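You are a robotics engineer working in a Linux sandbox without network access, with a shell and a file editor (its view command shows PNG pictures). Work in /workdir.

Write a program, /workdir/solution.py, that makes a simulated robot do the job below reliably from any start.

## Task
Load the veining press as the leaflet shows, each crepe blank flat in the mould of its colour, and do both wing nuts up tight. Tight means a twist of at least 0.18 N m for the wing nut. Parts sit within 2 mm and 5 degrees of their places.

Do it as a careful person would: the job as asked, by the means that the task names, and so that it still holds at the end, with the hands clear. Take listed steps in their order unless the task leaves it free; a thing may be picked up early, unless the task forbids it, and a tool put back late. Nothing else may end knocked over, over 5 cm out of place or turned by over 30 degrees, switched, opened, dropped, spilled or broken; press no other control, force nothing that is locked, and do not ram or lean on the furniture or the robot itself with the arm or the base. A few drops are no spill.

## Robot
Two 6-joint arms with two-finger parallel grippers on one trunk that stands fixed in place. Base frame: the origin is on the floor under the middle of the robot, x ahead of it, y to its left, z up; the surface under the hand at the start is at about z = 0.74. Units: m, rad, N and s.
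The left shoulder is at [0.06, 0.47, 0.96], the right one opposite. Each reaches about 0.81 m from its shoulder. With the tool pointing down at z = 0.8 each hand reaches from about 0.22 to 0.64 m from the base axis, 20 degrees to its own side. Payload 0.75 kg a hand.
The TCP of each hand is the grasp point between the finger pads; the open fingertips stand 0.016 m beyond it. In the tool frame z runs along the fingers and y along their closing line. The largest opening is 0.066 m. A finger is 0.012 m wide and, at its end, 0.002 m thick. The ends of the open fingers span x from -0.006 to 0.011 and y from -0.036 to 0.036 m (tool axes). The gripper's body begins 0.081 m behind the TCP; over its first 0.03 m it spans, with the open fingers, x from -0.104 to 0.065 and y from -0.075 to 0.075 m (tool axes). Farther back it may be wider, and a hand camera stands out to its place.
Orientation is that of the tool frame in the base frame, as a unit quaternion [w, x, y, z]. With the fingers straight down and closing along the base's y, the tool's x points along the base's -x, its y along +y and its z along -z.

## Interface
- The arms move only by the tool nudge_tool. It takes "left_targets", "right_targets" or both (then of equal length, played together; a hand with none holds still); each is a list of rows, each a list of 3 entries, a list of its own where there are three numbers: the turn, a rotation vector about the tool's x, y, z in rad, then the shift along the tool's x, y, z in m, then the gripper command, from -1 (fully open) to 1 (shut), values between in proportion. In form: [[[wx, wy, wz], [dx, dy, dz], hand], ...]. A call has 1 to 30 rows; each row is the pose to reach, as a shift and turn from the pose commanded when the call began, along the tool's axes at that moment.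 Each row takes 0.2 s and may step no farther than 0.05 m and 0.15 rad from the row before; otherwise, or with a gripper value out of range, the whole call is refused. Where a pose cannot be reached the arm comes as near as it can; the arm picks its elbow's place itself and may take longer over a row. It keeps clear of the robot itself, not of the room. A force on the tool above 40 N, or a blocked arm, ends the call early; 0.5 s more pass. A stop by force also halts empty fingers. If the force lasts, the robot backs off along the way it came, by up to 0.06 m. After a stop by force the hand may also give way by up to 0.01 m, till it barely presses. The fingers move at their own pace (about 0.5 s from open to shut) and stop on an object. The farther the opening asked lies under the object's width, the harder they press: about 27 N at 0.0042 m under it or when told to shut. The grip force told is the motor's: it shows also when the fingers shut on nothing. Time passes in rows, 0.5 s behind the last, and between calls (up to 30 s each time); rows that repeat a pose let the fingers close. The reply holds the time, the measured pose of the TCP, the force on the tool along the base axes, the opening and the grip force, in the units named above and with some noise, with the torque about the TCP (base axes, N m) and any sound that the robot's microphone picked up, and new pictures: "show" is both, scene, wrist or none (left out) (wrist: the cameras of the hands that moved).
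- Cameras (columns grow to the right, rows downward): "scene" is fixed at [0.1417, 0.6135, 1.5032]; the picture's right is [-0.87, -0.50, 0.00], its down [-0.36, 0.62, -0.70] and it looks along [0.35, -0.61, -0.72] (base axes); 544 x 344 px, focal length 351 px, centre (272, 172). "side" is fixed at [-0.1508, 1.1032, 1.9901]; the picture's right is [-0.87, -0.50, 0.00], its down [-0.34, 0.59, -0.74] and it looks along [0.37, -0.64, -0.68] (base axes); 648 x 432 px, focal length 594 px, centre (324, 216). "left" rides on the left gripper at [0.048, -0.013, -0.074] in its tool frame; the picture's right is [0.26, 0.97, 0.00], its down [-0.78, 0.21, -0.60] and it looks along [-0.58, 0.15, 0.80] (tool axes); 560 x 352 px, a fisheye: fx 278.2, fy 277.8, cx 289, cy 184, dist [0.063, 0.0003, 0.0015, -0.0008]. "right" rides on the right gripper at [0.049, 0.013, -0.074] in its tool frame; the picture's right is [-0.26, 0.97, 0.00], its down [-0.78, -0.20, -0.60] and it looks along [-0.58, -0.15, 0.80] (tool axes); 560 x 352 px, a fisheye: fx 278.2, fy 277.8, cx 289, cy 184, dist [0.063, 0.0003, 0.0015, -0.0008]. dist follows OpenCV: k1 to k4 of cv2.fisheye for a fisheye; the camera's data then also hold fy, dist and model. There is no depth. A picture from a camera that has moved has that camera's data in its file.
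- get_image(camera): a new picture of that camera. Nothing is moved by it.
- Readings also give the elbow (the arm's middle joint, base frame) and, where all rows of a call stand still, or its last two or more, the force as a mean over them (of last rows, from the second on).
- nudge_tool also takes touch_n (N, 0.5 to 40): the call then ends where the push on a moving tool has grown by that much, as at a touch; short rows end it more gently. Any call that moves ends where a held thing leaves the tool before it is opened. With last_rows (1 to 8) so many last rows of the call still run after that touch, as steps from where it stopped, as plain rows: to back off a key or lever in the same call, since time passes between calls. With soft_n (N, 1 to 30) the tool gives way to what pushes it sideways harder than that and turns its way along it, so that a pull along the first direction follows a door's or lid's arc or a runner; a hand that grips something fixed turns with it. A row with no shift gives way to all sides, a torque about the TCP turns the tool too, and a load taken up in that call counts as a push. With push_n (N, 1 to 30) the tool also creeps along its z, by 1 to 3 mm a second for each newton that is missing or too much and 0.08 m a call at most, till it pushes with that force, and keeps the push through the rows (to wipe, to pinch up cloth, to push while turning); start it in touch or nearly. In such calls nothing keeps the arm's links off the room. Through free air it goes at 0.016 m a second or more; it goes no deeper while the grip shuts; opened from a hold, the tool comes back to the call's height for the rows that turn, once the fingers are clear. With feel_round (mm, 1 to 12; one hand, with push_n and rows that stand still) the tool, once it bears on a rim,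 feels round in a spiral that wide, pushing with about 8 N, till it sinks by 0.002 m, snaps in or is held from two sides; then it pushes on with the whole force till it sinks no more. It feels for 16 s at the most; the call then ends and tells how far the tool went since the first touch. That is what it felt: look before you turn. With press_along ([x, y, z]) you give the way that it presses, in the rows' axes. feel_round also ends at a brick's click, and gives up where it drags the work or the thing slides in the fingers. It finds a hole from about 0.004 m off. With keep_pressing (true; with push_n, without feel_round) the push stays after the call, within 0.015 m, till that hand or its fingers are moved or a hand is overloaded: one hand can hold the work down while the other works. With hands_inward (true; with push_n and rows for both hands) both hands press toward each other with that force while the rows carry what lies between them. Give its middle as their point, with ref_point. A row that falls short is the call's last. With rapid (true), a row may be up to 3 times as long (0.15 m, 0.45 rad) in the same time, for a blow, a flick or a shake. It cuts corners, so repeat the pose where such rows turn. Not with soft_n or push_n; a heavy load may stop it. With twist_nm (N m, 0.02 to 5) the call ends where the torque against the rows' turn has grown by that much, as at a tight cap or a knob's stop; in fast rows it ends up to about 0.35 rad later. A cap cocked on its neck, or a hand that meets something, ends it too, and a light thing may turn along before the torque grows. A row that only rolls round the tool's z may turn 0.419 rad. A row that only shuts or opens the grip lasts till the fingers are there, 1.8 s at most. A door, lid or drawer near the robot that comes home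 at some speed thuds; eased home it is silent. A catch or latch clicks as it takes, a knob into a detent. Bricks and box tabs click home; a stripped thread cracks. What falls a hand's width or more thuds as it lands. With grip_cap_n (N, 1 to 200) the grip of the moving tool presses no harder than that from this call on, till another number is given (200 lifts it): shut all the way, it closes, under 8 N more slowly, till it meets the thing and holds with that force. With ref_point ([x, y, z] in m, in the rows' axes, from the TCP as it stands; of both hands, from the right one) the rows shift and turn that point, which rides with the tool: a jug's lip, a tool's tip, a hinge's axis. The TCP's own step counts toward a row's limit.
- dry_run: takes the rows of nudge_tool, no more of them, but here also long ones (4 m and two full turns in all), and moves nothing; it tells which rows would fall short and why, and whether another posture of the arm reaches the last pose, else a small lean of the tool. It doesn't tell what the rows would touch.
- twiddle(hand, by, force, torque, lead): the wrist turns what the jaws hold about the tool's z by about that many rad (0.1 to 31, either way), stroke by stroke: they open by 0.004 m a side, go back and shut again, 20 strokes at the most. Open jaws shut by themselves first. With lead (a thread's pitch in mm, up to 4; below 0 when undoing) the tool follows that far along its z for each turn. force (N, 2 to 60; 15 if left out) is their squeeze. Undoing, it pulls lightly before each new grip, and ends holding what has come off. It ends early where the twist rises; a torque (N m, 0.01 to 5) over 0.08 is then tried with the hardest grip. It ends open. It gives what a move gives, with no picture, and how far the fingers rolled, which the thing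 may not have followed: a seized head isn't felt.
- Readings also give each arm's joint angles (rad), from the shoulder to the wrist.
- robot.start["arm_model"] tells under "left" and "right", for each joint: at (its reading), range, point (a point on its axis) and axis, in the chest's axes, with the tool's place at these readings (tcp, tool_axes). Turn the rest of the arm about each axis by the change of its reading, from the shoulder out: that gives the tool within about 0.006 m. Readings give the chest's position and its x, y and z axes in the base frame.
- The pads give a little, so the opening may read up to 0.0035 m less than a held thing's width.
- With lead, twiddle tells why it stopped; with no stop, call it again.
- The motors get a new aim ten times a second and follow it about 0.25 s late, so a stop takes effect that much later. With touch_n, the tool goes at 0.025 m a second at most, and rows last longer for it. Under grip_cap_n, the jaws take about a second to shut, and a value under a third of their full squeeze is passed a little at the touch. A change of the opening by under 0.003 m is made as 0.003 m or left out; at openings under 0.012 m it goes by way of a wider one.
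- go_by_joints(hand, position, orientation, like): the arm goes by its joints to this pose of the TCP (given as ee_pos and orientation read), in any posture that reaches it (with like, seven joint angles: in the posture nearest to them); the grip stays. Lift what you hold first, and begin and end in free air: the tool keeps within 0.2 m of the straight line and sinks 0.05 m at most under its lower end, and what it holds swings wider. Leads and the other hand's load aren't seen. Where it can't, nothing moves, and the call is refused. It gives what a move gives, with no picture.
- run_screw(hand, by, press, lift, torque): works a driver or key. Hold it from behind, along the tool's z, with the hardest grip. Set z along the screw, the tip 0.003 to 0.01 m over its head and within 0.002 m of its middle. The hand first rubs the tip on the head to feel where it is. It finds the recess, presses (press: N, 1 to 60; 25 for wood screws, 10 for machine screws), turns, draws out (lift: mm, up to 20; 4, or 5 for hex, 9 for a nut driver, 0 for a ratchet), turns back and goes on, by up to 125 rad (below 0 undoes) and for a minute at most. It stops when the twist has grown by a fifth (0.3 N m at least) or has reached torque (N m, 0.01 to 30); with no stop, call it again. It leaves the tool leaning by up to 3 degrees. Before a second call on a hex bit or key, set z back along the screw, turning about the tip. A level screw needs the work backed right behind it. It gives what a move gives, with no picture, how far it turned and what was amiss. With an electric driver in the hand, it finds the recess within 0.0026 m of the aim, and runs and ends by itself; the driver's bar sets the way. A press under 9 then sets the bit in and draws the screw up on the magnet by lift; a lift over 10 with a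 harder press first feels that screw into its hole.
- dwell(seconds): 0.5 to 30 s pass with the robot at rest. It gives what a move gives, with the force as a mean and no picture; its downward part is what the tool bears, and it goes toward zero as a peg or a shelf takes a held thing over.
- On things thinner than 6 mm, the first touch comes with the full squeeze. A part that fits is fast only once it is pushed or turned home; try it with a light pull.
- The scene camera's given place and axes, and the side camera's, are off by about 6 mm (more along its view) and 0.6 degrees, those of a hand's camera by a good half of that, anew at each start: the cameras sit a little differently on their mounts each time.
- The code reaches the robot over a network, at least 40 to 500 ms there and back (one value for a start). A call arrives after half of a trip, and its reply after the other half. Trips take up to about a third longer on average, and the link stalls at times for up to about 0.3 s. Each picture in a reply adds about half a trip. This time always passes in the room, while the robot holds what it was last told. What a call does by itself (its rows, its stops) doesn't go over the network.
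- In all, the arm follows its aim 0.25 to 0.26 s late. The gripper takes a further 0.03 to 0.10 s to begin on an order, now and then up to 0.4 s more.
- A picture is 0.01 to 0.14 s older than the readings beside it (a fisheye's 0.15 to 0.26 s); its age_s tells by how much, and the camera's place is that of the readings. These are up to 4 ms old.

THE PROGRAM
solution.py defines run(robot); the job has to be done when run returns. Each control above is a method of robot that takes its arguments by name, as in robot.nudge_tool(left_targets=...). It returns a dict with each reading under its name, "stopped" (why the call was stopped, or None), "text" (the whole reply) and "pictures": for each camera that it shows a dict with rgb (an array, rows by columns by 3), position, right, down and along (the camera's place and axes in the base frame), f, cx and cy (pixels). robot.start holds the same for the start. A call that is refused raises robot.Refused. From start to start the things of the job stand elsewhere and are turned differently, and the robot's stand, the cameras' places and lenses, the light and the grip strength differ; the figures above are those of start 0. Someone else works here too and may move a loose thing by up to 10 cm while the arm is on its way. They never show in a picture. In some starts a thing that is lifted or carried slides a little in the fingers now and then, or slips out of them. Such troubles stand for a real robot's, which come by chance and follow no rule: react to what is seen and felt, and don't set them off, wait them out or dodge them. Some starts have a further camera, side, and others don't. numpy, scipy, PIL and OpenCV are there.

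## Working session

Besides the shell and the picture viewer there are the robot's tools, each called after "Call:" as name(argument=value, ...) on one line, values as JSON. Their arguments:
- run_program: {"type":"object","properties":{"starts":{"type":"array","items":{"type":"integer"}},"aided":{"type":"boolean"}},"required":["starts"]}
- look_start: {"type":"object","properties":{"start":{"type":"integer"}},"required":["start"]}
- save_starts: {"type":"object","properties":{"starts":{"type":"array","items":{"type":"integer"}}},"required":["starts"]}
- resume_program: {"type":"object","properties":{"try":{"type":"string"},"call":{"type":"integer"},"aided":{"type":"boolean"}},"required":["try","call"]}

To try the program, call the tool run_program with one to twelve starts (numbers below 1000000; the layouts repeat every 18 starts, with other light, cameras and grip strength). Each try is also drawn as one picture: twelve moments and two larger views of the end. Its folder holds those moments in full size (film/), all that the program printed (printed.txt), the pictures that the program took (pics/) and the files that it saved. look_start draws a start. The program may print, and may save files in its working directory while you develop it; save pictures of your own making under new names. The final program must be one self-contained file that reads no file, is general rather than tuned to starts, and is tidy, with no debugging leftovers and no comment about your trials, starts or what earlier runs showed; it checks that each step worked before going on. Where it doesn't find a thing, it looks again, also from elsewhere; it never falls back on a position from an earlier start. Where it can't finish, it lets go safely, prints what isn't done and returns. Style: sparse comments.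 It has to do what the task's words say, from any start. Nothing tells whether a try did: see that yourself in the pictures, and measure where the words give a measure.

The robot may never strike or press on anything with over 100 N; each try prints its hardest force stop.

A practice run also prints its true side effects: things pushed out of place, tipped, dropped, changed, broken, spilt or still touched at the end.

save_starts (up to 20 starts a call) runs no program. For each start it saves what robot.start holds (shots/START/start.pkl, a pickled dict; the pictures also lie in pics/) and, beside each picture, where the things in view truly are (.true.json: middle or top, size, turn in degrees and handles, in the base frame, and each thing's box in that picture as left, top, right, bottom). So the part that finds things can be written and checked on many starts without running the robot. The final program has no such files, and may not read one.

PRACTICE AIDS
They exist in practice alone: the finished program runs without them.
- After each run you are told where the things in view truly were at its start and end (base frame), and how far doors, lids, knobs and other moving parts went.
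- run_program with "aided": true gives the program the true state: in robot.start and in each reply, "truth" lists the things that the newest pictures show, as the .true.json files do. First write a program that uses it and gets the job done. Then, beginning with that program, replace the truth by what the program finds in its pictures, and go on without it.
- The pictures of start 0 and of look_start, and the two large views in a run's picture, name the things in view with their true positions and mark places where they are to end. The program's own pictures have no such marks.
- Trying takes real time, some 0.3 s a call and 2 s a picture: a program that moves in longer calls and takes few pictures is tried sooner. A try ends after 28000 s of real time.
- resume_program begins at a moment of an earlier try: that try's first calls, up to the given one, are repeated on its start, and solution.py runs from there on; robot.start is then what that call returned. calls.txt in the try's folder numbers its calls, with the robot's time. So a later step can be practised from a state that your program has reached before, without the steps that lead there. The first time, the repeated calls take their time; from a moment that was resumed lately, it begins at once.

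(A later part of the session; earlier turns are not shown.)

```bash
cd /workdir; cat src/p6_handling.py
```

```text
# ---------------------------------------------------------------- handling

WORK_SPOT = (0.31, -0.025)
SPARE_SPOTS = [(x, y) for y in (0.36, 0.29, 0.43, 0.22) for x in (0.3, 0.34, 0.27)]
OVER_STUDS = TABLE + STUD_HEIGHT + 0.03
BOARD_SWAY, RAKE = 0.146, 0.012


def grasp_seat(yaw, pitch, slope, tip):
    """A thing's pose in the tool frame when the point between the fingertips is at tip, in the thing's frame."""
    axes = pointing(yaw, pitch, slope)
    return inverse(frame(np.asarray(tip) - FINGERTIP * axes[:, 2], axes))


def backed(pose, distance):
    return shifted(pose, -distance * pose[:3, 2])


def fingertips(opening):
    return np.array([(x, y * (opening / 2 + 0.001), FINGERTIP) for x in (-0.006, 0.006) for y in (1, -1)])


def on(shape, pose, other):
    """Whether something lies over a shape's top."""
    x, y, z = apply(inverse(pose), other[:3, 3])
    return abs(x) < shape.length / 2 and abs(y) < shape.width / 2 and z > shape.height - 0.004


class Handling(Bench):
    """Finding the press and moving things."""

    board_home = None

    def locate_top(self, arm):
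        """Places the press by its uppermost part."""
        top, height = (self.top, self.stack - PLATE) if self.top else (PRESS, 0)
        rough = shifted(self.press, height * Z)
        found = self.measure(arm, top, rough, LEVEL)
        if found is None:
            found = self.find(arm, top, rough, LEVEL)
        self.press = like(shifted(found, -height * Z), self.press, PRESS)

    def studs(self):
        """The bare studs, and some points on them."""
        studs = Studs(self.stack, STUDS[self.bare], len(self.washered) == 2)
        return studs, apply(self.press, studs.edges(np.ones(3))[::4, :3])

    def press_in(self, views):
        """The pose of the press by its bare studs; None if they aren't about where they were."""
        studs, spread = self.studs()[0], LEVEL if len(self.bare) == 2 else LEVEL * [1, 1, 1, 1, 1, 1e-4]
        shifts = [(0, 0), *circle(0.007, count=6), *circle(0.015, count=12)]
        fits = [fit(studs, self.press @ frame((x, y, 0)), views, spread, (10, 6, 4, 2, 1.5)) for x, y in shifts]
        pose, matched, seen = max(fits, key=lambda result: result[1] * (result[2] > 0.6))
        return pose if matched > 0.6 and seen > 0.6 else None

    def locate_press(self, arm):
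        """Measures the bare studs from near by, after a search if they aren't where they were."""
        for attempt in range(4):
            if attempt:
                self.locate_top(arm)
            pose = self.press_in(self.views_of(arm, self.studs()[1], (0.12, 0.2)))
            if pose is not None:
                self.press = pose
                return
        raise Trouble("the studs were not found")

    def strain(self, press):
        """How far a place of the press is from being in easy reach of both arms."""
        studs = np.linalg.norm((apply(press, STUDS) - self.right.shoulder)[:, :2], axis=1).max()
        return max(studs - 0.55, np.linalg.norm((press[:3, 3] - self.left.shoulder)[:2]) - 0.56)

    def plan_drag(self):
        """The arm, its grip on a stud and the press's way to a place near the robot, with the most room."""
        blocks, plans = self.blocks(PRESS), []
        hand = hand_points(0.03)
        for _ in range(2500):
            arm, stud = (self.left, self.right)[self.random.integers(2)], STUDS[self.random.choice(self.bare)]
            skew, pitch, swing, dx, dy = self.random.uniform(-1, 1, 5) * [0.5, 1.0, 0.8, 0.015, 0.02]
            middle = apply(self.press, stud + max(STUD_HEIGHT - 0.025, self.stack + 0.022) * Z)
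            grasp = frame(middle, pointing(np.arctan2(*(middle - arm.shoulder)[1::-1]) + skew, abs(pitch)))
            end = flat(WORK_SPOT[0] + dx, WORK_SPOT[1] + dy, TABLE, yaw_of(self.press) + swing)
            way = [blend(self.press, end, part) for part in np.linspace(0, 1, 9)]
            grasps = [pose @ inverse(self.press) @ grasp for pose in way]
            if all(arm.reaches(pose, 0.03) for pose in [shifted(grasp, 0.04 * Z), shifted(grasps[-1], 0.04 * Z)] + grasps):
                room = np.minimum([clearance(apply(pose, PRESS.hull) * [1, 1, 0] + (TABLE + 0.015) * Z, blocks) for pose in way], 0.02)
                cost = 0.5 * abs(pitch) + 0.3 * abs(swing) + 0.3 * abs(skew) + 40 * self.strain(end) - 100 * np.mean(room) - 100 * min(room)
                if all(clearance(apply(pose, hand), blocks) > 0.01 for pose in grasps):
                    plans.append((cost, (arm, inverse(self.press) @ grasp, end)))
        if not plans:
            raise Trouble("the press can't be reached")
        return cheapest_first(plans)[0]

    def drag(self, arm, way, opening):
        """Pinches a post at the first of some poses and takes it through the others. Returns the motion made."""
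        arm.grip(opening)
        self.travel(arm, self.raised(arm, way[0], way[0][2, 3] + 0.045))
        arm.line(way[0])
        arm.settle(way[0], 0.002)
        arm.grip(0)
        start = arm.pose
        if arm.opening > 0.003:
            arm.run_through([arm.joints(pose) for pose in way], 0.008)
            arm.settle(way[-1], 0.004, tries=2)
        motion = arm.pose @ inverse(start)
        arm.grip(opening)
        arm.line(self.raised(arm, arm.pose, arm.pose[2, 3] + 0.045))
        arm.grip(WIDEST)
        return motion

    def drag_press(self, allowed=0.025):
        """Slides the press by a stud, unless both arms reach it with ease."""
        for _ in range(4):
            if self.strain(self.press) < allowed or not self.bare:
                return
            arm, grasp, end = self.plan_drag()
            planned = self.press
            self.locate_press(arm)
            if apart(planned, self.press)[0] < 0.012:
                way = [blend(self.press, end, part) @ grasp for part in np.linspace(0, 1, 30)]
                moved = self.drag(arm, way, 0.04) @ self.press
                self.press = flat(*moved[:2, 3], TABLE, yaw_of(moved))
                self.locate_top(arm)
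        if self.strain(self.press) > 0.03:
            raise Trouble("the press would not come near")

    def locate_board(self):
        """Measures the blank board; what lies on it is taken to have gone along."""
        before, pose = self.board, self.measure(self.right, BOARD, self.board, LEVEL)
        if pose is None:
            pose = self.find(self.right, BOARD, before, LEVEL)
        self.carry_along(like(pose, before, BOARD))

    def carry_along(self, board):
        for shape, pose in self.loose.items():
            if on(BOARD, self.board, pose):
                self.loose[shape] = board @ inverse(self.board) @ pose
        self.board = board

    def drag_board(self, shift):
        """Slides the blank board by an empty peg, rather by the one that leaves it turned as it was at first."""
        arm, hand, options = self.right, hand_points(0.024), []
        for peg, yaw, pitch in itertools.product(PEGS, np.arange(-1.5, 1.6, 0.25), (0, 0.2, 0.4, 0.6)):
            swing = np.cross(self.board[:3, :3] @ peg, shift)[2] / BOARD_SWAY ** 2
            askew = abs(yaw_of(inverse(self.board_home) @ self.board) + swing)
            grasp = backed(frame(apply(self.board, peg), pointing(yaw, pitch)), FINGERTIP - 0.003 * pitch)
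            room = clearance(apply(grasp, hand) + 0.01 * Z, self.blocks(BOARD))
            if room > 0.002 and all(arm.reaches(pose, 0.03) for pose in (grasp, shifted(grasp, shift))):
                options.append((6 * askew + pitch + 0.1 * abs(yaw) - 100 * min(room, 0.012), grasp))
        if not options:
            raise Trouble("no peg of the blank board is free")
        grasp = cheapest_first(options)[0]
        moved = self.drag(arm, [shifted(grasp, part * shift) for part in np.linspace(0, 1, 15)], 0.024)
        self.carry_along(shifted(self.board, (apply(moved, grasp[:3, 3]) - grasp[:3, 3]) * [1, 1, 0]))
        self.locate_board()

    def feasible(self, arm, grasp, opening, blocks):
        if not all(arm.reaches(pose, 0.03) for pose in (grasp, backed(grasp, 0.035), shifted(grasp, 0.02 * Z))):
            return False
        points = hand_points(opening)
        return (clearance(apply(grasp, points) + 0.003 * Z, blocks) > 0.0005
                and clearance(apply(grasp, points[points[:, 2] < -0.04]), blocks) > 0.008)

    def choose_seat(self, arm, shape, pose, seats, opening, goals=()):
        """The first of some grips that the arm can take, and with which it reaches one of the goals, if any."""
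        hand, blocks = hand_points(opening), self.blocks(shape)
        for seat in seats:
            grasp = pose @ inverse(seat)
            if (all(arm.reaches(p, 0.03) for p in (grasp, backed(grasp, 0.035), shifted(grasp, 0.012 * Z)))
                    and clearance(apply(grasp, hand), blocks) > 0.0005
                    and (not goals or self.placing(arm, shape, seat, goals) is not None)):
                return seat
        return None

    def release_pose(self, shape, seat, goal, floor):
        """The tool's pose that leaves a held thing at its goal, or as near over it as the fingertips can go."""
        grasp = goal @ inverse(seat)
        lowest = apply(grasp, fingertips(shape.width + 0.006))[:, 2].min()
        return shifted(grasp, max(floor + 0.0015 - lowest, 0) * Z)

    def placing(self, arm, shape, seat, goals):
        """The goal for a held thing that is the easiest to reach, from over the studs down."""
        hand, blocks, options = hand_points(shape.width + 0.006), self.blocks(), []
        for goal in goals:
            low = self.release_pose(shape, seat, goal, TABLE + self.stack)
            high = shifted(goal @ inverse(seat), (TABLE + STUD_HEIGHT + 0.012 - goal[2, 3]) * Z)
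            if arm.reaches(low, 0.03) and arm.reaches(high, 0.03) and clearance(apply(low, hand), blocks) > 0:
                options.append((abs(arm.joints(low)[5]), goal))
        return cheapest_first(options)[0] if options else None

    def pick(self, arm, shape, pose, seat, opening, force, width=None):
        """Takes a thing from a measured pose and lifts it."""
        self.take_turn(arm)
        arm.grip(opening)
        self.travel(arm, backed(pose @ inverse(seat), 0.035))
        view = self.snap(arm)
        now = nut_near(view, pose) if shape in NUTS else pose_near(shape, view, pose)
        if now is None:
            raise Trouble(f"the {shape.name} is no longer where it was")
        grasp = now @ inverse(seat)
        arm.line(backed(grasp, 0.008))
        arm.settle(backed(grasp, 0.008), 0.0015)
        arm.line(grasp)
        arm.settle(grasp, 0.0012, tries=4, height=1)
        if clearance(apply(grasp, fingertips(opening)), self.blocks(shape)) < 0.001:
            arm.line(shifted(arm.pose, -0.0025 * Z), 0.003)
            force = min(force, 8) if shape.height < 0.005 else force
        arm.grip(0, force)
        arm.pinched = width or np.ptp(apply(seat, shape.hull)[:, 1])
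        if arm.opening < arm.pinched - 0.004:
            self.release(arm, opening)
            raise Trouble(f"the fingers missed the {shape.name}")
        del self.loose[shape]
        arm.held = shape, inverse(arm.pose) @ now
        arm.line(self.raised(arm, arm.pose, max(arm.pose[2, 3] + 0.03, OVER_STUDS * on(PRESS, self.press, now))))
        self.snap(arm, width is None)

    def plan_shove(self, arm, shape):
        """The arm, its first touch and the shift that bring a thing into the open, toward the arm that needs it."""
        pose, hand, blocks, plans = self.loose[shape], hand_points(RAKE), self.blocks(shape), []
        hull = apply(pose, shape.hull)[::len(shape.hull) // 60 + 1]
        floor = hull[:, 2].min()
        walls = [(into, size) for into, size in blocks if size[2] - into[2, 3] > floor + 0.004]
        hull[:, 2] = TABLE
        for _ in range(3000):
            pusher, (skew, pitch, way, length, behind) = self.arms[self.random.integers(2)], self.random.uniform(-1, 1, 5)
            way, spot = heading(np.pi * way), apply(pose, shape.height * Z)
            if shape in NUTS:
                spot = np.r_[apply(pose, NUT.middle)[:2], floor] - (0.03 + 0.015 * behind) * way
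            axes = pointing(np.arctan2(*(spot - pusher.shoulder)[1::-1]) + 2 * skew, 0.9 * pitch)
            touch = backed(frame(spot + 0.006 * abs(axes[2, 0]) * Z, axes), FINGERTIP)
            shifts = np.linspace(0, 0.05 + 0.025 * length, 7)[:, None] * way
            if not all(pusher.reaches(shifted(touch, shift), 0.03) for shift in (0.03 * Z, -0.006 * Z, shifts[-1], shifts[-1] + 0.03 * Z)):
                continue
            points, room = apply(touch, hand), [distances(hull + shift, walls).min() for shift in shifts]
            jam = max(min(room[0], 0.003) - min(room), 0) + max(0.002 - min(clearance(points + shift + 0.003 * Z, blocks) for shift in shifts), 0)
            far = max(abs(np.linalg.norm((pose[:3, 3] + shifts[-1] - arm.shoulder)[:2]) - 0.45) - 0.1, 0)
            cost = 10 * jam + 0.6 * far - min(room[-1], 0.035) + 0.02 * abs(pitch) + 0.01 * (pusher is not arm) + 0.001 * length
            gap = distances(points, [block_of(shape, pose)]).min() if shape in NUTS else 0.003
            if jam < 0.003 and gap > 0.002:
                plans.append((cost + gap + 0.02 * abs(axes[:, 1] @ way) * (shape in NUTS), (pusher, touch, shifts[-1] + gap * way)))
        if not plans:
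            raise Trouble(f"the {shape.name} can't be reached as it lies")
        return cheapest_first(plans)[0]

    def shove(self, arm, shape):
        """Slides a thing that can't be gripped as it lies: a flat one under the fingertips, a nut ahead of them."""
        pusher, touch, shift = self.plan_shove(arm, shape)
        if pusher is not arm:
            moved = -self.loose[shape][:3, 3] + self.locate(pusher, shape)[:3, 3]
            if np.linalg.norm(moved) > 0.02:
                return
            touch = shifted(touch, moved)
        self.take_turn(pusher)
        pusher.grip(RAKE)
        self.travel(pusher, shifted(touch, 0.03 * Z))
        pusher.line(shifted(touch, 0.004 * Z))
        pusher.settle(shifted(touch, 0.004 * Z), 0.0015, tries=3)
        pusher.line(shifted(touch, -0.005 * Z), 0.003)
        pusher.push(1 if shape in NUTS else 4)
        pusher.line(shifted(pusher.pose, shift), 0.005)
        pusher.push(0)
        self.loose[shape] = shifted(self.loose[shape], 0.8 * (pusher.pose - touch)[:3, 3] * [1, 1, 0])
        pusher.line(shifted(pusher.pose, 0.01 * Z), 0.004)
        pusher.line(self.raised(pusher, pusher.target, OVER_STUDS))
        pusher.grip(WIDEST)

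    def thread(self, arm, place, sink):
        """Gets a held thing's holes so far over the studs, by light tries. Place is its goal in the press's frame."""
        shape = arm.held[0]
        for attempt in range(9):
            if attempt % 3 == 0:
                self.locate_press(arm)
                top = shifted(self.press @ place, (STUD_HEIGHT - place[2, 3]) * Z)
                self.travel(arm, shifted(top, 0.012 * Z) @ inverse(arm.held[1]))
                self.snap(arm, True)
            self.hover(arm, shifted(top, min(0.0003 * (attempt // 2), 0.001) * heading(2.4 * attempt) + 0.002 * Z))
            self.note(top, arm)
            arm.line(shifted(arm.pose, (top[2, 3] - sink - (arm.pose @ arm.held[1])[2, 3]) * Z), 0.003)
            self.snap(arm, True)
            self.note(top, arm)
            now = inverse(top) @ arm.pose @ arm.held[1]
            if apply(now, shape.holes)[:, 2].max() < -0.45 * sink and tilt_of(now) < 0.16:
                return
            arm.line(shifted(arm.pose, (sink + 0.008) * Z))
            self.snap(arm, True)
        raise Trouble(f"the {shape.name} would not go over the studs")

    def hover(self, arm, goal, within=0.0004):
        """Brings a held thing to rest at a pose in free air, as exactly as the arm can."""
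        pose = goal @ inverse(arm.held[1])
        arm.line(shifted(pose, 0.002 * Z))
        return arm.settle(pose, within, apply(arm.held[1], arm.held[0].holes), 12, 0.3)

    def note(self, top, arm):
        pass

    def note2(self, *a):
        pass

    def release(self, arm, width):
        arm.grip(width)
        arm.held = None
        arm.line(backed(arm.target, 0.02), 0.01)
        arm.line(self.raised(arm, arm.target, OVER_STUDS))
        arm.grip(WIDEST)

    def spare_spots(self, arm, room, without=None):
        blocks = self.blocks(without)
        spots = np.array([(x, y * arm.sign, TABLE) for x, y in SPARE_SPOTS])
        return spots[distances(spots, blocks) > room]

    def put_aside(self, arm):
        """Lays a held thing on a free part of the table."""
        (shape, seat), blocks, opening = arm.held, self.blocks(), min(arm.pinched + 0.012, WIDEST)
        goals = [flat(*spot, yaw) for spot in self.spare_spots(arm, 0.03) for yaw in np.arange(12) * np.pi / 6]
        options = []
        for goal in goals:
            low, room = self.release_pose(shape, seat, goal, TABLE), distances(apply(goal, shape.hull), blocks).min()
            if room > 0.01 and self.feasible(arm, low, opening, blocks):
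                options.append((0.01 * abs(arm.joints(low)[5]) - min(room, 0.04), (goal, low)))
        if not options:
            raise Trouble(f"there is no room to put the {shape.name} down")
        goal, low = cheapest_first(options)[0]
        self.travel(arm, shifted(low, 0.04 * Z))
        arm.line(low, 0.006)
        self.loose[shape] = goal
        self.release(arm, opening)

    def recover(self, arm):
        """Gets a hand empty and clear of things after something went wrong."""
        if arm.pressing:
            arm.push(0)
        if arm.held is not None and (arm.width > 0 or arm.opening < 0.0008):
            pose = arm.pose @ arm.held[1]
            self.loose[arm.held[0]], arm.held = flat(*pose[:2, 3], TABLE, yaw_of(pose)), None
        if arm.held is None and arm.width == 0:
            arm.grip(min(arm.opening + 0.014, WIDEST))
        arm.run_through(arm.between(arm.pose, self.raised(arm, arm.pose, OVER_STUDS + 0.02)))
        arm.resync()
        if arm.held is not None:
            self.put_aside(arm)
        arm.grip(WIDEST)
```

```bash
cd /workdir; cat src/p7_nuts.py src/p8_job.py
```

```text
# ---------------------------------------------------------------- standing the nuts up and doing them up

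# Pairs of points by which a nut can be pinched: across its hub, and the hub's two faces.
HUB, ENDS = np.array([[[0, -HUB_RADIUS, 0.007], [0, HUB_RADIUS, 0.007]], [[0, 0, 0], [0, 0, HUB_HEIGHT]]])


def nut_grips(pose):
    """Grips for moving a nut as it lies, each with its risk."""
    floor, wings = apply(pose, NUT.hull)[:, 2].min(), pose[:3, 0]
    errors = (0, 0.15, -0.15, 0.3, -0.3, 0.45, -0.45)
    for (pair, depth), side in itertools.product(((HUB, 0.004), (ENDS, 0)), (1, -1)):
        start, end = apply(pose, pair)
        line = side * unit(end - start)
        for skew, slant, pitch in itertools.product(errors[:5], errors, np.arange(-0.7, 0.95, 0.1) if abs(line[2]) < 0.72 else []):
            axes = pointing(np.arctan2(-line[0], line[1]) + skew, pitch, np.arcsin(line[2]) + slant)
            tip = (start + end) / 2 + axes @ [0.004 * (wings @ axes[:, 0]) * (wings @ axes[:, 2]), 0, depth]
            tip -= max(floor + abs(axes[2, :2]) @ [0.006, NUT_GAP / 2] - tip[2], 0) / abs(axes[2, 2]) * axes[:, 2]
            shallow = depth - (tip - (start + end) / 2) @ axes[:, 2]
            risk = 3 * abs(skew) + 2 * abs(slant) + 0.5 * abs(pitch) + abs(wings @ axes[:, 2]) + abs(line[2]) + 200 * shallow
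            if shallow < 0.005:
                yield risk, (inverse(backed(frame(tip, axes), FINGERTIP)) @ pose, pair)


def squared(seat, pair):
    """A nut's seat once the pads lie flat on it."""
    start, end = apply(seat, pair)
    line, middle = unit(end - start) * np.sign((end - start)[1]), (start + end) / 2
    return shifted(turned(seat, np.cross(line, Y), middle), -middle[1] * Y)


HUB_SEATS = [grasp_seat(yaw, 0, 0, (0, 0, 0.003)) for yaw in (0, np.pi)]
NUT_GAP, TURNING_GAP, MOST_LEAN = 0.027, 0.052, 1.1
THREAD_PITCH, WASHER, STROKE_END = 0.00125, 0.003, 2.7
TIGHT, TIGHT_ENOUGH = 0.35, 0.25


class Fastening(Handling):
    """The wing nuts."""

    idle_torque = 0.1

    def setting_down(self, arm, nut, seat, opening):
        """The tool's pose that stands a held nut on the pressure plate, or leaves it so little tipped that it drops upright."""
        blocks, options = self.blocks(nut), []
        lean = np.arccos(-seat[2, 2])
        for extra, x, yaw in itertools.product((0, 0.1, 0.2), (0, 0.012, -0.012), np.arange(32) * np.pi / 16):
            goal = self.press @ flat(x, 0, self.stack, yaw)
            tool, tipped = goal @ inverse(seat), max(lean - MOST_LEAN, 0) + extra
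            tool = turned(tool, tipped * unit(np.cross(tool[:3, 2], -Z) + 1e-9), goal[:3, 3])
            lowest = min(apply(tool @ seat, NUT.hull)[:, 2].min(), apply(tool, fingertips(arm.opening))[:, 2].min())
            tool = shifted(tool, (goal[2, 3] - lowest) * Z)
            if self.feasible(arm, tool, opening, blocks):
                q, body = arm.joints(tool), apply(tool, [p for p in hand_points(opening) if p[2] < -0.02])
                options.append((10 * extra + 20 * abs(x) + 0.2 * abs(q[5]) - min(q[4], 0.9) - 50 * min(clearance(body, blocks), 0.02), tool))
        if not options:
            raise Trouble("a wing nut can't be set down as it is held")
        return cheapest_first(options)[0]

    def put_aside(self, arm):
        """A nut is stood on the pressure plate: only so high up can the hand lean far enough."""
        nut = arm.held[0]
        if nut not in NUTS:
            return super().put_aside(arm)
        self.locate_top(arm)
        opening = arm.opening + 0.008
        tool = self.setting_down(arm, nut, arm.held[1], opening)
        self.travel(arm, shifted(tool, 0.02 * Z))
        arm.line(shifted(tool, 0.005 * Z))
        arm.settle(shifted(tool, 0.005 * Z), 0.0015, tries=3, height=1)
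        arm.line(shifted(tool, -0.002 * Z), 0.003)
        self.loose[nut] = flat(*apply(arm.pose, arm.held[1][:3, 3])[:2], TABLE + self.stack, 0)
        self.release(arm, opening)

    def free_nut(self, arm, nut):
        """Slides the blank board away from a nut that lies against it, or else slides the nut."""
        middle = apply(inverse(self.board) @ self.loose[nut], NUT.middle)
        beyond = abs(middle[:2]) - [BOARD.length / 2, BOARD.width / 2]
        side = np.argmax(beyond)
        if 0 < beyond[side] < 0.03 and middle[2] < BOARD.height:
            with contextlib.suppress(Trouble):
                self.locate_board()
                return self.drag_board(-0.025 * np.sign(middle[side]) * self.board[:3, side])
        return self.shove(arm, nut)

    def shift_nut(self, arm, nut):
        pose, blocks = self.loose[nut], self.blocks(nut)
        grips = cheapest_first((risk + self.random.uniform(0, 0.1), grip) for risk, grip in nut_grips(pose))
        seat, pair = next((grip for grip in grips if self.feasible(arm, pose @ inverse(grip[0]), NUT_GAP, blocks)), (None, None))
        if seat is None:
            return self.free_nut(arm, nut)
        self.pick(arm, nut, pose, seat, NUT_GAP, 12, 0.012)
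        if arm.opening < np.linalg.norm(pair[1] - pair[0]):
            arm.held = nut, squared(arm.held[1], pair)
        self.put_aside(arm)

    def stand_nut(self, arm, nut):
        """Gets a nut upright to where it can be taken from straight above. Returns its pose and the grip."""
        for _ in range(6):
            pose = self.locate(arm, nut)
            level = flat(*pose[:3, 3], yaw_of(pose))
            seats = sorted(HUB_SEATS, key=lambda seat: abs(arm.joints(level @ inverse(seat))[5]))
            seat = self.choose_seat(arm, nut, level, seats, NUT_GAP) if tilt_of(pose) < 0.12 else None
            if seat is not None:
                return level, seat
            self.shift_nut(arm, nut)
        raise Trouble("a wing nut would not stand")

    def start_nut(self, arm, stud):
        """Sets a nut on a stud and gives it its first turn."""
        nut = NUTS[stud]
        self.drag_press()
        self.pick(arm, nut, *self.stand_nut(arm, nut), NUT_GAP, 200)
        places = [flat(*STUDS[stud, :2], self.stack + WASHER, yaw) for yaw in np.arange(0, 2 * np.pi, 0.1)]
        place = min(places, key=lambda place: abs(arm.joints(self.press @ place @ inverse(arm.held[1]))[5] + 2.6))
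        self.thread(arm, place, 0.008)
        if arm.held[1][2, 2] > -np.cos(0.12):
            raise Trouble("a wing nut has tipped in the fingers")
        arm.push(7)
        arm.roll(STROKE_END - arm.goal[5], 0.2)
        arm.push(0)
        self.bare.remove(stud)
        self.release(arm, TURNING_GAP)

    def nut_on_stud(self, arm, stud):
        """The pose of the nut on a stud. If there is none, the stud counts as bare again."""
        for attempt in range(3):
            if attempt:
                self.locate_top(arm)
            rough = self.press @ frame(STUDS[stud] + (self.stack + WASHER + 0.003) * Z)
            pose = upright_nut(self.nut_views(arm, apply(rough, NUT.middle)), rough)
            if pose is not None and -0.006 < pose[2, 3] - rough[2, 3] < 0.012:
                self.press = shifted(self.press, (pose - rough)[:3, 3] * [1, 1, 0])
                return pose
        self.bare.append(stud)
        self.loose[NUTS[stud]] = flat(*rough[:2, 3], TABLE, 0)
        raise Trouble("a wing nut is not on its stud")

    @staticmethod
    def turning_grasp(arm, pose):
        """The grip on an upright nut's hub that leaves the most room to turn clockwise."""
        grasps = [grasp for seat in HUB_SEATS for grasp in [pose @ inverse(seat)] if arm.reaches(grasp, 0.02)]
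        if not grasps:
            raise Trouble("a stud is out of reach")
        return min(grasps, key=lambda grasp: arm.joints(grasp)[5])

    def reach_round(self, arm, pose):
        """Lowers the open fingers about a nut on its stud."""
        grasp = self.turning_grasp(arm, pose)
        self.take_turn(arm)
        arm.grip(TURNING_GAP)
        self.travel(arm, shifted(grasp, 0.03 * Z))
        arm.line(shifted(grasp, 0.001 * Z))

    def take_hold(self, arm, pose, force):
        """Centres the open fingers on the nut between them, grips it and presses. Returns its pose."""
        now = nut_near(self.snap(arm), pose)
        if now is None:
            raise Trouble("a wing nut is not between the fingers")
        grasp = min((now @ inverse(seat) for seat in HUB_SEATS), key=lambda grasp: apart(grasp, arm.pose)[1])
        arm.settle(grasp, 0.0007, tries=4)
        arm.grip(0)
        if abs(arm.opening - 0.015) > 0.003:
            raise Trouble("the fingers missed the hub of a wing nut")
        arm.push(force)
        self.press = shifted(self.press, (now - pose)[:3, 3] * [1, 1, 0])
        return now

    def run_down(self, arm, pose):
        """Turns a nut stroke by stroke. Returns whether it has met resistance."""
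        self.reach_round(arm, pose)
        for _ in range(16):
            pose = self.take_hold(arm, pose, 7)
            angle = STROKE_END - arm.goal[5]
            free = arm.roll(angle, 0.2, twist_nm=0.15)
            if free:
                self.idle_torque = (self.idle_torque + np.clip(arm.torque, 0, 0.2)) / 2
            else:
                arm.aim = arm.q.copy()
            arm.push(0)
            arm.grip(TURNING_GAP)
            if not free:
                break
            pose = pose @ flat(0, 0, -THREAD_PITCH * angle / (2 * np.pi), -angle)
            pose[2, 3] = max(pose[2, 3], TABLE + self.stack + WASHER)
            arm.roll(-np.pi)
        arm.line(shifted(arm.pose, 0.035 * Z))
        arm.resync()
        arm.grip(WIDEST)
        return not free

    def tighten(self, arm, pose):
        """Turns a seated nut on in small steps. Returns whether it is tight."""
        self.reach_round(arm, pose)
        self.take_hold(arm, pose, 13)
        most = 0
        for _ in range(16):
            arm.roll(0.07)
            most = max(most, arm.torque - self.idle_torque)
            if most > TIGHT:
                break
        arm.push(0)
        self.release(arm, TURNING_GAP)
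        return most > TIGHT_ENOUGH

    def do_up(self, arm, stud, seated=False):
        for _ in range(6):
            pose = self.nut_on_stud(arm, stud)
            if not seated or pose[2, 3] > TABLE + self.stack + WASHER + 0.0025:
                seated = self.run_down(arm, pose)
            elif self.tighten(arm, pose):
                return
            else:
                seated = False
        raise Trouble("a wing nut would not go tight")

# ---------------------------------------------------------------- the job

DROP_DRIFT = 0.0009  # a blank lands this much ahead of where the hand camera sees it


def plate_seats():
    return cheapest_first(
        (abs(pitch + 0.05) + 4 * abs(slope) + 12 * abs(shift) + depth, grasp_seat(yaw, pitch, slope, (shift, 0, depth * 0.003)))
        for yaw in (0, np.pi) for pitch in np.arange(-0.3, 0.31, 0.1) for slope in np.arange(-0.36, 0.37, 0.03)
        for shift in (0, 0.015, -0.015) for depth in (-1, 0, 0.7))


def blank_seats():
    return cheapest_first(
        (abs(pitch) + 3 * abs(skew) + 100 * depth,
         grasp_seat(yaw + skew, pitch, 0, (0.005 * np.sin(pitch) + 0.008 * abs(skew) * np.sign(pitch)) * heading(yaw + skew) + depth * Z))
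        for yaw in (0, np.pi) for skew in np.arange(-0.5, 0.51, 0.1) for pitch in np.arange(-0.7, 0.71, 0.05) for depth in (-0.002, 0.0006))


def washer_seats():
    return cheapest_first(
        (abs(pitch) + 0.1 * abs(yaw) + depth / 2, grasp_seat(yaw, pitch, 0, (0, 0, depth * 0.0025)))
        for yaw in np.arange(-3, 3.1, 0.25) for pitch in np.arange(-0.7, 0.71, 0.1) for depth in (-1, 0.4))


def lies_at(shape, pose, place, beside, above, angle):
    off = inverse(place) @ like(pose, place, shape)
    return np.hypot(*off[:2, 3]) < beside and abs(off[2, 3]) < above and np.linalg.norm(rotvec(off)) < angle


class Job(Fastening):
    def survey_right(self):
        """Calibrates the right arm on the blank board and the press."""
        for arm in self.arms:
            arm.resync()
        self.peer(self.right, frame((0.36, -0.28, 1.0), pointing(0)))
        board, = self.calibrate(self.right, [BOARD], BOARD_SIDE)
        self.board = like(board, flat(0, 0, 0, -np.pi / 2), BOARD)
        self.press, = self.calibrate(self.right, [PRESS], MIDDLE, 7)

    def survey_left(self):
        """Calibrates the left arm on the moulds."""
        self.peer(self.left, frame((0.36, 0.28, 1.0), pointing(0)))
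        self.loose.update(zip(MOULDS, self.calibrate(self.left, MOULDS, RACK_SIDE)))

    def join_arms(self):
        """Finds the offsets of the two waists, which only show as a disagreement about the press, and notes the parts."""
        self.locate_top(self.right)
        before, (seen,) = self.press, self.calibrate(self.left, [PRESS], self.press[:3, 3], 7)
        self.locate_top(self.right)
        if apart(before, self.press)[0] > 0.008:
            raise Trouble("the press has been moved")
        slopes = [arm.sign * np.r_[np.cross(Z, seen[:3, 3] - arm.shoulder)[:2], 0.5] for arm in self.arms]
        miss = np.r_[(self.press - seen)[:2, 3], 0.5 * wrap(yaw_of(self.press) - yaw_of(seen), np.pi)]
        left, right = map(Arm.swivel, self.arms, np.linalg.lstsq(np.transpose(slopes), miss, rcond=None)[0])
        self.press, self.board = right @ self.press, right @ self.board
        self.board_home = self.board
        petal, leaf, cover = (left @ self.loose[mould] for mould in MOULDS)
        self.loose.update(zip(MOULDS, (petal, leaf, cover)))
        self.loose[PRESSURE_PLATE] = blend(petal, like(leaf, petal, LEAF_MOULD), 0.5)
        self.rack = flat(*(petal + cover)[:2, 3] / 2, TABLE, yaw_of(leaf))
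        for shape, spot in zip([LEAF_BLANK, PETAL_BLANK, *WASHERS], STANDS):
            self.loose[shape] = self.board @ frame(spot)

    def note_nuts(self):
        """They are in the way of the next steps. One that isn't seen now is looked for again later."""
        for nut in NUTS:
            with contextlib.suppress(NotFound):
                self.locate(self.right, nut)

    def bring_press(self):
        self.drag_press(0.008)
        for arm in (self.left, self.right):
            self.press, = self.calibrate(arm, [PRESS], self.press[:3, 3], 7)

    def bring_board(self):
        for _ in range(3):
            self.locate_board()
            toward = (self.right.shoulder - apply(self.board, STANDS[0])) * [1, 1, 0]
            if np.linalg.norm(toward) < 0.61:
                return
            self.drag_board(unit(toward) * (np.linalg.norm(toward) - 0.585))

    def return_board(self):
        self.locate_board()
        for _ in range(2):
            if apart(self.board, self.board_home)[0] > 0.025:
                self.drag_board(self.board_home[:3, 3] - self.board[:3, 3])

    def fetch(self, arm, shape, seats, opening, force, places):
        """Picks a measured thing up. Returns the one of its places in the press's frame that it can be brought to."""
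        self.drag_press()
        goals = [self.press @ place for place in places]
        for _ in range(5):
            choices = (self.choose_seat(arm, shape, self.loose[shape], seats, opening, aims) for aims in (goals, []))
            seat = next((seat for seat in choices if seat is not None), None)
            if seat is not None:
                break
            self.shove(arm, shape)
            self.locate(arm, shape)
        else:
            raise Trouble(f"the {shape.name} can't be taken as it lies")
        self.pick(arm, shape, self.loose[shape], seat, opening, force)
        goal = self.placing(arm, shape, arm.held[1], goals)
        if goal is None:
            raise Trouble(f"the {shape.name} can't be brought to its place as it is held")
        return inverse(self.press) @ goal

    def slip_on(self, arm, shape, seats, opening, places):
        """Puts a plate or a washer over the studs and sees that it lies on the stack."""
        def seated():
            return lies_at(shape, self.locate(arm, shape), self.press @ places[0], 0.008, 0.0025, 0.15)

        if not seated():
            place = self.fetch(arm, shape, seats, opening, 200, places)
            self.thread(arm, place, 0.008 if shape.period else 0.007)
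            arm.line(self.release_pose(shape, arm.held[1], self.press @ place, TABLE + self.stack), 0.006)
            self.loose[shape] = self.press @ place
            self.release(arm, opening)
            if not seated():
                raise Trouble(f"the {shape.name} does not lie on the stack")
        del self.loose[shape]

    def stack_plate(self, shape):
        self.slip_on(self.left, shape, plate_seats(), WIDEST, [flat(0, 0, self.stack, yaw) for yaw in (0, np.pi)])
        self.stack, self.top = self.stack + PLATE, shape

    def put_washer(self, stud):
        places = [flat(*STUDS[stud, :2], self.stack, yaw) for yaw in np.arange(0, 6.2, 0.3)]
        self.slip_on(self.right, WASHERS[stud], washer_seats(), 0.04, places)
        self.washered.append(stud)

    def in_mould(self, arm, shape):
        """A blank's place and its pose there, if any, from the same pictures, and half the mould's play on the studs.

        The place lies between the middle of the mould and that of the press.
        """
        rough = self.press @ frame((0, 0, self.stack - PLATE))
        views = self.views_of(arm, np.vstack([apply(rough, self.top.rims[::5, :3]), self.studs()[1]]), (0.17, 0.25), 3)
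        mould, press = pose_in(self.top, views, rough), self.press_in(views)
        if mould is None:
            self.locate_top(arm)
            raise Trouble(f"the {self.top.name} is not where it was")
        play = 0 * Z if press is None else np.clip((press - mould)[:3, 3] * [0.5, 0.5, 0], -0.0006, 0.0006)
        place = like(shifted(flat(*mould[:3, 3], yaw_of(mould)), play + (PLATE - POCKET) * Z), self.loose[shape], shape)
        return place, pose_in(shape, views, place), play

    def drop_blank(self, arm, shape):
        places = [flat(0, 0, self.stack - POCKET, yaw) for yaw in (0, np.pi)]
        place = self.fetch(arm, shape, blank_seats(), 0.042, 5, places)
        self.locate_top(arm)
        goal = self.press @ place
        goal = shifted(goal, DROP_DRIFT * (goal @ inverse(arm.held[1]))[:3, 0] * [1, 1, 0])
        self.travel(arm, shifted(goal, 0.025 * Z) @ inverse(arm.held[1]))
        for height in (0.006, 0.0):
            self.snap(arm)
            low = shifted(self.release_pose(shape, arm.held[1], goal, TABLE + self.stack), height * Z)
            arm.line(low)
            arm.settle(low, 0.0005 + height / 5, [arm.held[1][:3, 3]], 8, 0.4)
        self.note(goal, arm)
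        self.loose[shape] = goal
        self.release(arm, 0.042)

    def slide_blank(self, arm, shape, pose, place):
        """Moves a blank under two fingertips, one on each side of its wire, and watches it go."""
        def watch(rough):
            seen = pose_near(shape, self.snap(arm), rough)
            if seen is None:
                raise Trouble(f"the {shape.name} is not under the fingers")
            return flat(*seen[:2, 3], rough[2, 3], yaw_of(seen))

        now, place = (flat(*each[:2, 3], place[2, 3], yaw_of(each)) for each in (pose, place))
        touches = [now @ inverse(grasp_seat(yaw, 0, 0, shape.height * Z)) for yaw in (0, np.pi)]
        touch = min(touches, key=lambda touch: abs(arm.joints(touch)[5]))
        arm.grip(RAKE)
        self.travel(arm, shifted(touch, 0.07 * Z))
        arm.line(shifted(touch, 0.005 * Z))
        now, motion = watch(now), place @ inverse(now)
        goal = motion @ now
        for _ in range(4):
            arm.settle(shifted(touch, 0.004 * Z), 0.001, tries=3)
            arm.line(shifted(touch, -0.002 * Z), 0.003)
            arm.push(7)
            for _ in range(5):
                now = watch(now)
                self.note2('pressed', now, goal)
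                if lies_at(shape, now, goal, 0.0003, 1, 0.03):
                    break
                arm.settle(goal @ inverse(now) @ arm.pose, 0.00025, tries=2, height=0)
            arm.push(0)
            arm.line(shifted(arm.pose, 0.005 * Z), 0.003)
            now = watch(now)
            self.note2('lifted', now, goal)
            if lies_at(shape, now, goal, 0.00045, 1, 0.04):
                break
        arm.line(self.raised(arm, arm.target, OVER_STUDS))
        arm.grip(WIDEST)

    def lay_blank(self, shape):
        arm, pocket = self.right, self.press @ frame((0, 0, self.stack - POCKET))
        if not lies_at(shape, self.locate(arm, shape), pocket, 0.02, 0.006, 0.5):
            self.drop_blank(arm, shape)
        for attempt in range(6):
            place, pose, play = self.in_mould(arm, shape)
            if pose is None or not lies_at(shape, pose, place, 0.02, 0.006, 0.5):
                break
            if all(lies_at(shape, pose, shifted(place, off), 0.0011 + 0.0001 * attempt, 0.002, 0.05) for off in (play, -play)):
                del self.loose[shape]
                return
            self.slide_blank(arm, shape, pose, place)
        raise Trouble(f"the {shape.name} does not lie flat in the middle of its mould")

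    def put_nut(self, stud):
        if stud in self.bare:
            self.start_nut(self.right, stud)
        self.do_up(self.right, stud)

    def check_nut(self, stud):
        self.do_up(self.right, stud, True)

    def persist(self, step, *things):
        """Does a step, and again with empty hands whenever it goes wrong. Returns whether it is done."""
        for attempt in range(12):
            try:
                if attempt:
                    self.clear_hands()
                step(*things)
                return True
            except Exception as trouble:
                print(f"Trouble: {trouble}")
        return False

    def clear_hands(self):
        for arm in self.arms:
            if arm not in self.parked:
                self.recover(arm)

    def withdraw(self):
        self.clear_hands()
        for arm in self.arms:
            self.park(arm)


def run(robot):
    job = Job(robot)
    steps = [("survey of the blank board", job.survey_right),
             ("survey of the moulds", job.survey_left),
             ("survey of the press", job.join_arms),
             ("survey of the wing nuts", job.note_nuts),
             ("press within reach", job.bring_press),
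             ("blanks within reach", job.bring_board),
             ("leaf mould", job.stack_plate, LEAF_MOULD),
             ("leaf blank", job.lay_blank, LEAF_BLANK),
             ("petal mould", job.stack_plate, PETAL_MOULD),
             ("petal blank", job.lay_blank, PETAL_BLANK),
             ("cover mould", job.stack_plate, COVER_MOULD),
             ("pressure plate", job.stack_plate, PRESSURE_PLATE),
             ("first washer", job.put_washer, 0),
             ("second washer", job.put_washer, 1),
             ("first wing nut", job.put_nut, 0),
             ("second wing nut", job.put_nut, 1),
             ("check of the first wing nut", job.check_nut, 0),
             ("blank board back in its place", job.return_board)]
    while steps and job.persist(*steps[0][1:]):
        steps.pop(0)
    if not job.persist(job.withdraw):
        steps.append(("hands clear",))
    print("Not done: " + ", ".join(step[0] for step in steps) if steps else "Done.")
```

```bash
cd /workdir; cat dev/setup.py; echo ------; cat dev/full.py; echo ------; cat dev/e39.py; echo -----; cat tmp/sub.py; cat tmp/offs.py
```

```text
for n in('measure','find','nut_on_stud','run_down','put_aside','recover','drag'): trace(Job,n)
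0 and trace(Job,'choose_seat',lambda s:'None' if s is None else 'pos %s toolz %s tooly %s'%(inverse(s)[:3,3]*1e3,inverse(s)[:3,2],inverse(s)[:3,1]))
_cal=Bench.calibrate
def _c(self,arm,*a):
    r=_cal(self,arm,*a);D('calibrate',arm.side,[P6(p) for p in r],'typ %.2f'%arm.typical,arm.errors[:6]*1e3,arm.errors[17:20]*1e3);return r
Bench.calibrate=_c
_fit=fit
def fit(shape,pose,views,*a,**k):
    r=_fit(shape,pose,views,*a,**k)
    if VERBOSE[0]: D('   fit',shape.name,len(views),P6(r[0]),'m %.2f s %.2f'%r[1:],'moved',err(r[0],pose))
    return r
VERBOSE=[0]
_cb=calibrate
def calibrate(arm,views,things):
    r=_cb(arm,views,things)
    if r is None: D('   calibrate FAILED',getattr(arm,'typical',None))
    return r
def key(s): return s.name+(str(WASHERS.index(s)) if s in WASHERS else str(NUTS.index(s)) if s in NUTS else '')
def save(J,name):
    import copy
    S={k:v for k,v in J.__dict__.items() if k not in('left','right','arms','parked','loose','top','random')}
    S['loose']={key(k):v for k,v in J.loose.items()};S['top']=J.top and J.top.name;S['parked']=[a.side for a in J.parked]
    for a in(J.left,J.right): S[a.side]={k:v for k,v in a.__dict__.items() if k not in('robot','groups','view','reply','held')}
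    _pk.dump(S,open(name+'.pkl','wb'));0
def restore(robot,S):
    J=Job.__new__(Job);J.__dict__.update(S);J.random=np.random.default_rng(1);J.washered={True:[0,1],False:[]}[S['washered']] if isinstance(S['washered'],bool) else S['washered']
    by={key(s):s for s in [*globals().values(),*WASHERS,*NUTS] if isinstance(s,(Shape,Nut))}
    J.loose={by[k]:v for k,v in S['loose'].items() if k in by};J.top=by.get(S['top'])
    for side in('left','right'):
        a=Arm.__new__(Arm);a.__dict__.update(S[side]);a.pinched=a.pressing=0;a.robot=robot;a.groups=[];a.view=a.held=None;a.reply=robot.start;a.read(robot.start);setattr(J,side,a)
    J.arms=J.left,J.right
    J.parked={getattr(J,s) for s in S['parked']}
    return J
_hp=held_pose
def held_pose(shape,view,seat):
    p=_hp(shape,view,seat)
    if p is None: D('   held: LOST');return p
    m=fit(shape,p,[view],IN_HAND,(1.5,))[1];e=err(inverse(view.hand())@p,seat)
    if m<0.6 or abs(e[:3]).max()>0.8 or abs(e).max()>3: D('   held',shape.name,'m %.2f'%m,'moved',e)
    return p
Job.note=lambda self,top,arm:D('   at',(apply(inverse(top)@arm.pose@arm.held[1],arm.held[0].holes if len(arm.held[0].holes) else np.zeros((1,3)))-(arm.held[0].holes if len(arm.held[0].holes) else 0)).ravel()*1e3,'open %.1f'%(arm.opening*1e3))
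_pick=Handling.pick
def _p(self,arm,shape,pose,seat,*a):
    g=pose@inverse(seat);D('pick',shape.name,'at',P6(pose),'toolz',g[:3,2],'tooly',g[:3,1],'seat',seat[:3,3]*1e3)
    _pick(self,arm,shape,pose,seat,*a);D('   picked open %.1f'%(arm.opening*1e3),'vs plan',err(arm.held[1],seat))
Job.pick=_p
_sd=Job.setting_down
def _s(self,arm,nut,seat,*a):
    t=_sd(self,arm,nut,seat,*a);D('setting_down nut %s toolz %s q %s'%(P6(t@seat),t[:3,2],arm.joints(t)));return t
_psh=Job.plan_shove
def _sh(self,arm,shape):
    r=_psh(self,arm,shape);D('shove',shape.name,r[0].side,'toolz',r[1][:3,2],'by',r[2]*1e3);return r
Job.plan_shove=_sh
Job.setting_down=_s
#,lambda s:'None' if s is None else 'pos %s toolz %s'%(s[:3,3]*1e3,s[:3,2]))
def truth(arm,name):
    return [([round(v,4) for v in t['centre']],t.get('yaw'),t.get('tilt')) for t in arm.reply.get('truth',[]) if name in t['name']]

_persist=Job.persist
def _ps(self,step,*things):
    def st(*a):
        try: step(*a)
        except Trouble as e: D('!! TROUBLE',e);raise
        except Exception: D('!! ERROR',_tb.format_exc());raise
    name=step.__name__+''.join('_'+getattr(t,'name',str(t)).replace(' ','_') for t in things)
    r=_persist(self,st,*things);D('==',name,'OK' if r else 'FAILED');
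    if 'truth' in self.right.robot.start and step.__name__=='lay_blank': TT(self,things[0].name[:4],'base')
    if 'truth' in self.right.robot.start and step.__name__=='withdraw': TT(self,'')
    save(self,name);return r
Job.persist=_ps
_im=Job.in_mould
def _i(self,arm,shape):
    place,pose=_im(self,arm,shape);D('in_mould',P6(place),None if pose is None else err(inverse(place)@like(pose,place,shape),np.eye(4)));return place,pose
Job.in_mould=_i
_th=Job.take_hold
def _t(self,arm,pose,force):
    r=_th(self,arm,pose,force);D('   hold',err(r,pose)[[0,1,5]],'z %.1f'%(r[2,3]*1e3),'open %.1f q6 %.2f'%(arm.opening*1e3,arm.q[5]),'hand',((arm.pose@HUB_SEATS[0])[:3,3]-r[:3,3])*1e3,'F',arm.reply['right_contact_force'],'idle %.2f'%self.idle_torque);return r
Job.take_hold=_t
TQ=[];_ro=Arm.roll
def _rr(self,a,*b,**k):
    r=_ro(self,a,*b,**k)
    if 0<a<0.1: TQ.append(self.torque)
    return r
Arm.roll=_rr
def TT(J,*names):
    o=J.right.robot.get_image(camera='scene');NC[0]+=1
    D('TRUTH',[(t['name'][:12],[round(v*1e3,1) for v in t['centre']],t.get('yaw'),t.get('tilt')) for t in o.get('truth',[]) if any(n in t['name'] for n in names)])

_ti=Job.tighten
def _tt(self,*a):
    TQ.clear();r=_ti(self,*a);D('tighten',r,TQ,'idle %.2f'%self.idle_torque);return r
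Job.tighten=_tt
for _n in('locate_press','locate_top'):
    def _w(f,n):
        def g(self,arm):
            p=self.press;f(self,arm);D(n,arm.side,P6(self.press),'moved',err(self.press,p)[[0,1,5]],'strain %.3f'%self.strain(self.press))
        return g
    setattr(Job,_n,_w(getattr(Job,_n),_n))
------

run=guarded(run)
------
@guarded
def run(robot):
    J=restore(robot,STATE);arm=J.right;arm.resync();J.parked={J.left};shape=PETAL_BLANK
    J.loose[shape]=J.press@frame((0,0,J.stack-POCKET))
    place,pose,_=J.in_mould(arm,shape)
    for k,(dx,dy) in enumerate([(0,0),(1.0,-1.0),(0,0),(-1,0.5),(-0.5,-1),(0,0)]):
        D('want',dx,dy);J.slide_blank(arm,shape,pose,shifted(place,(dx/1e3,dy/1e3,0)))
        place,pose,_=J.in_mould(arm,shape)
-----
def sub(f,pairs):
    s=open(f).read()
    for a,b in pairs:
        assert s.count(a)==1,(f,a,s.count(a))
        s=s.replace(a,b)
    open(f,'w').write(s)
def between(f,start,end,new):
    s=open(f).read();i=s.index(start);j=s.index(end,i+1) if end else len(s)
    open(f,'w').write(s[:i]+new+s[j:])
import sys,glob,ast,numpy as np
np.set_printoptions(precision=1,suppress=True,linewidth=200)
A={}
for r in sorted(sum([glob.glob('/workdir/runs/%s_*/dbg.txt'%p) for p in sys.argv[1:]],[])):
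    T=[ast.literal_eval(l[l.index('['):]) for l in open(r) if "TRUTH [('vein" in l]
    if len(T)<3: continue
    def rel(t,a,b):
        d={x[0]:x for x in t}
        if a not in d or b not in d: return np.full(2,np.nan)
        y=np.radians((d['veining pres'][2]+90)%180-90);v=np.subtract(d[a][1],d[b][1])[:2]
        return np.array([v@[np.cos(y),np.sin(y)],v@[-np.sin(y),np.cos(y)]])
    B='veining pres'
    row=dict(lm0=rel(T[0],'leaf mould',B),lm=rel(T[-1],'leaf mould',B),pm0=rel(T[1],'petal mould',B),pm=rel(T[-1],'petal mould',B),lbB=rel(T[-1],'wired leaf b',B),pbB=rel(T[-1],'wired petal ',B),lbM=rel(T[-1],'wired leaf b','leaf mould'),pbM=rel(T[-1],'wired petal ','petal mould'),cov=rel(T[-1],'cover mould',B),pp=rel(T[-1],'pressure pla',B))
    print(r.split('/')[-2].ljust(12),' '.join('%s %4.1f %4.1f'%(k,*v) for k,v in row.items()))
    for k,v in row.items(): A.setdefault(k,[]).append(v)
for k,v in A.items(): print(k,'mean',np.nanmean(v,0),'rms',np.sqrt(np.maximum(np.nanmean(np.square(v),0)-1/6,0)))
```

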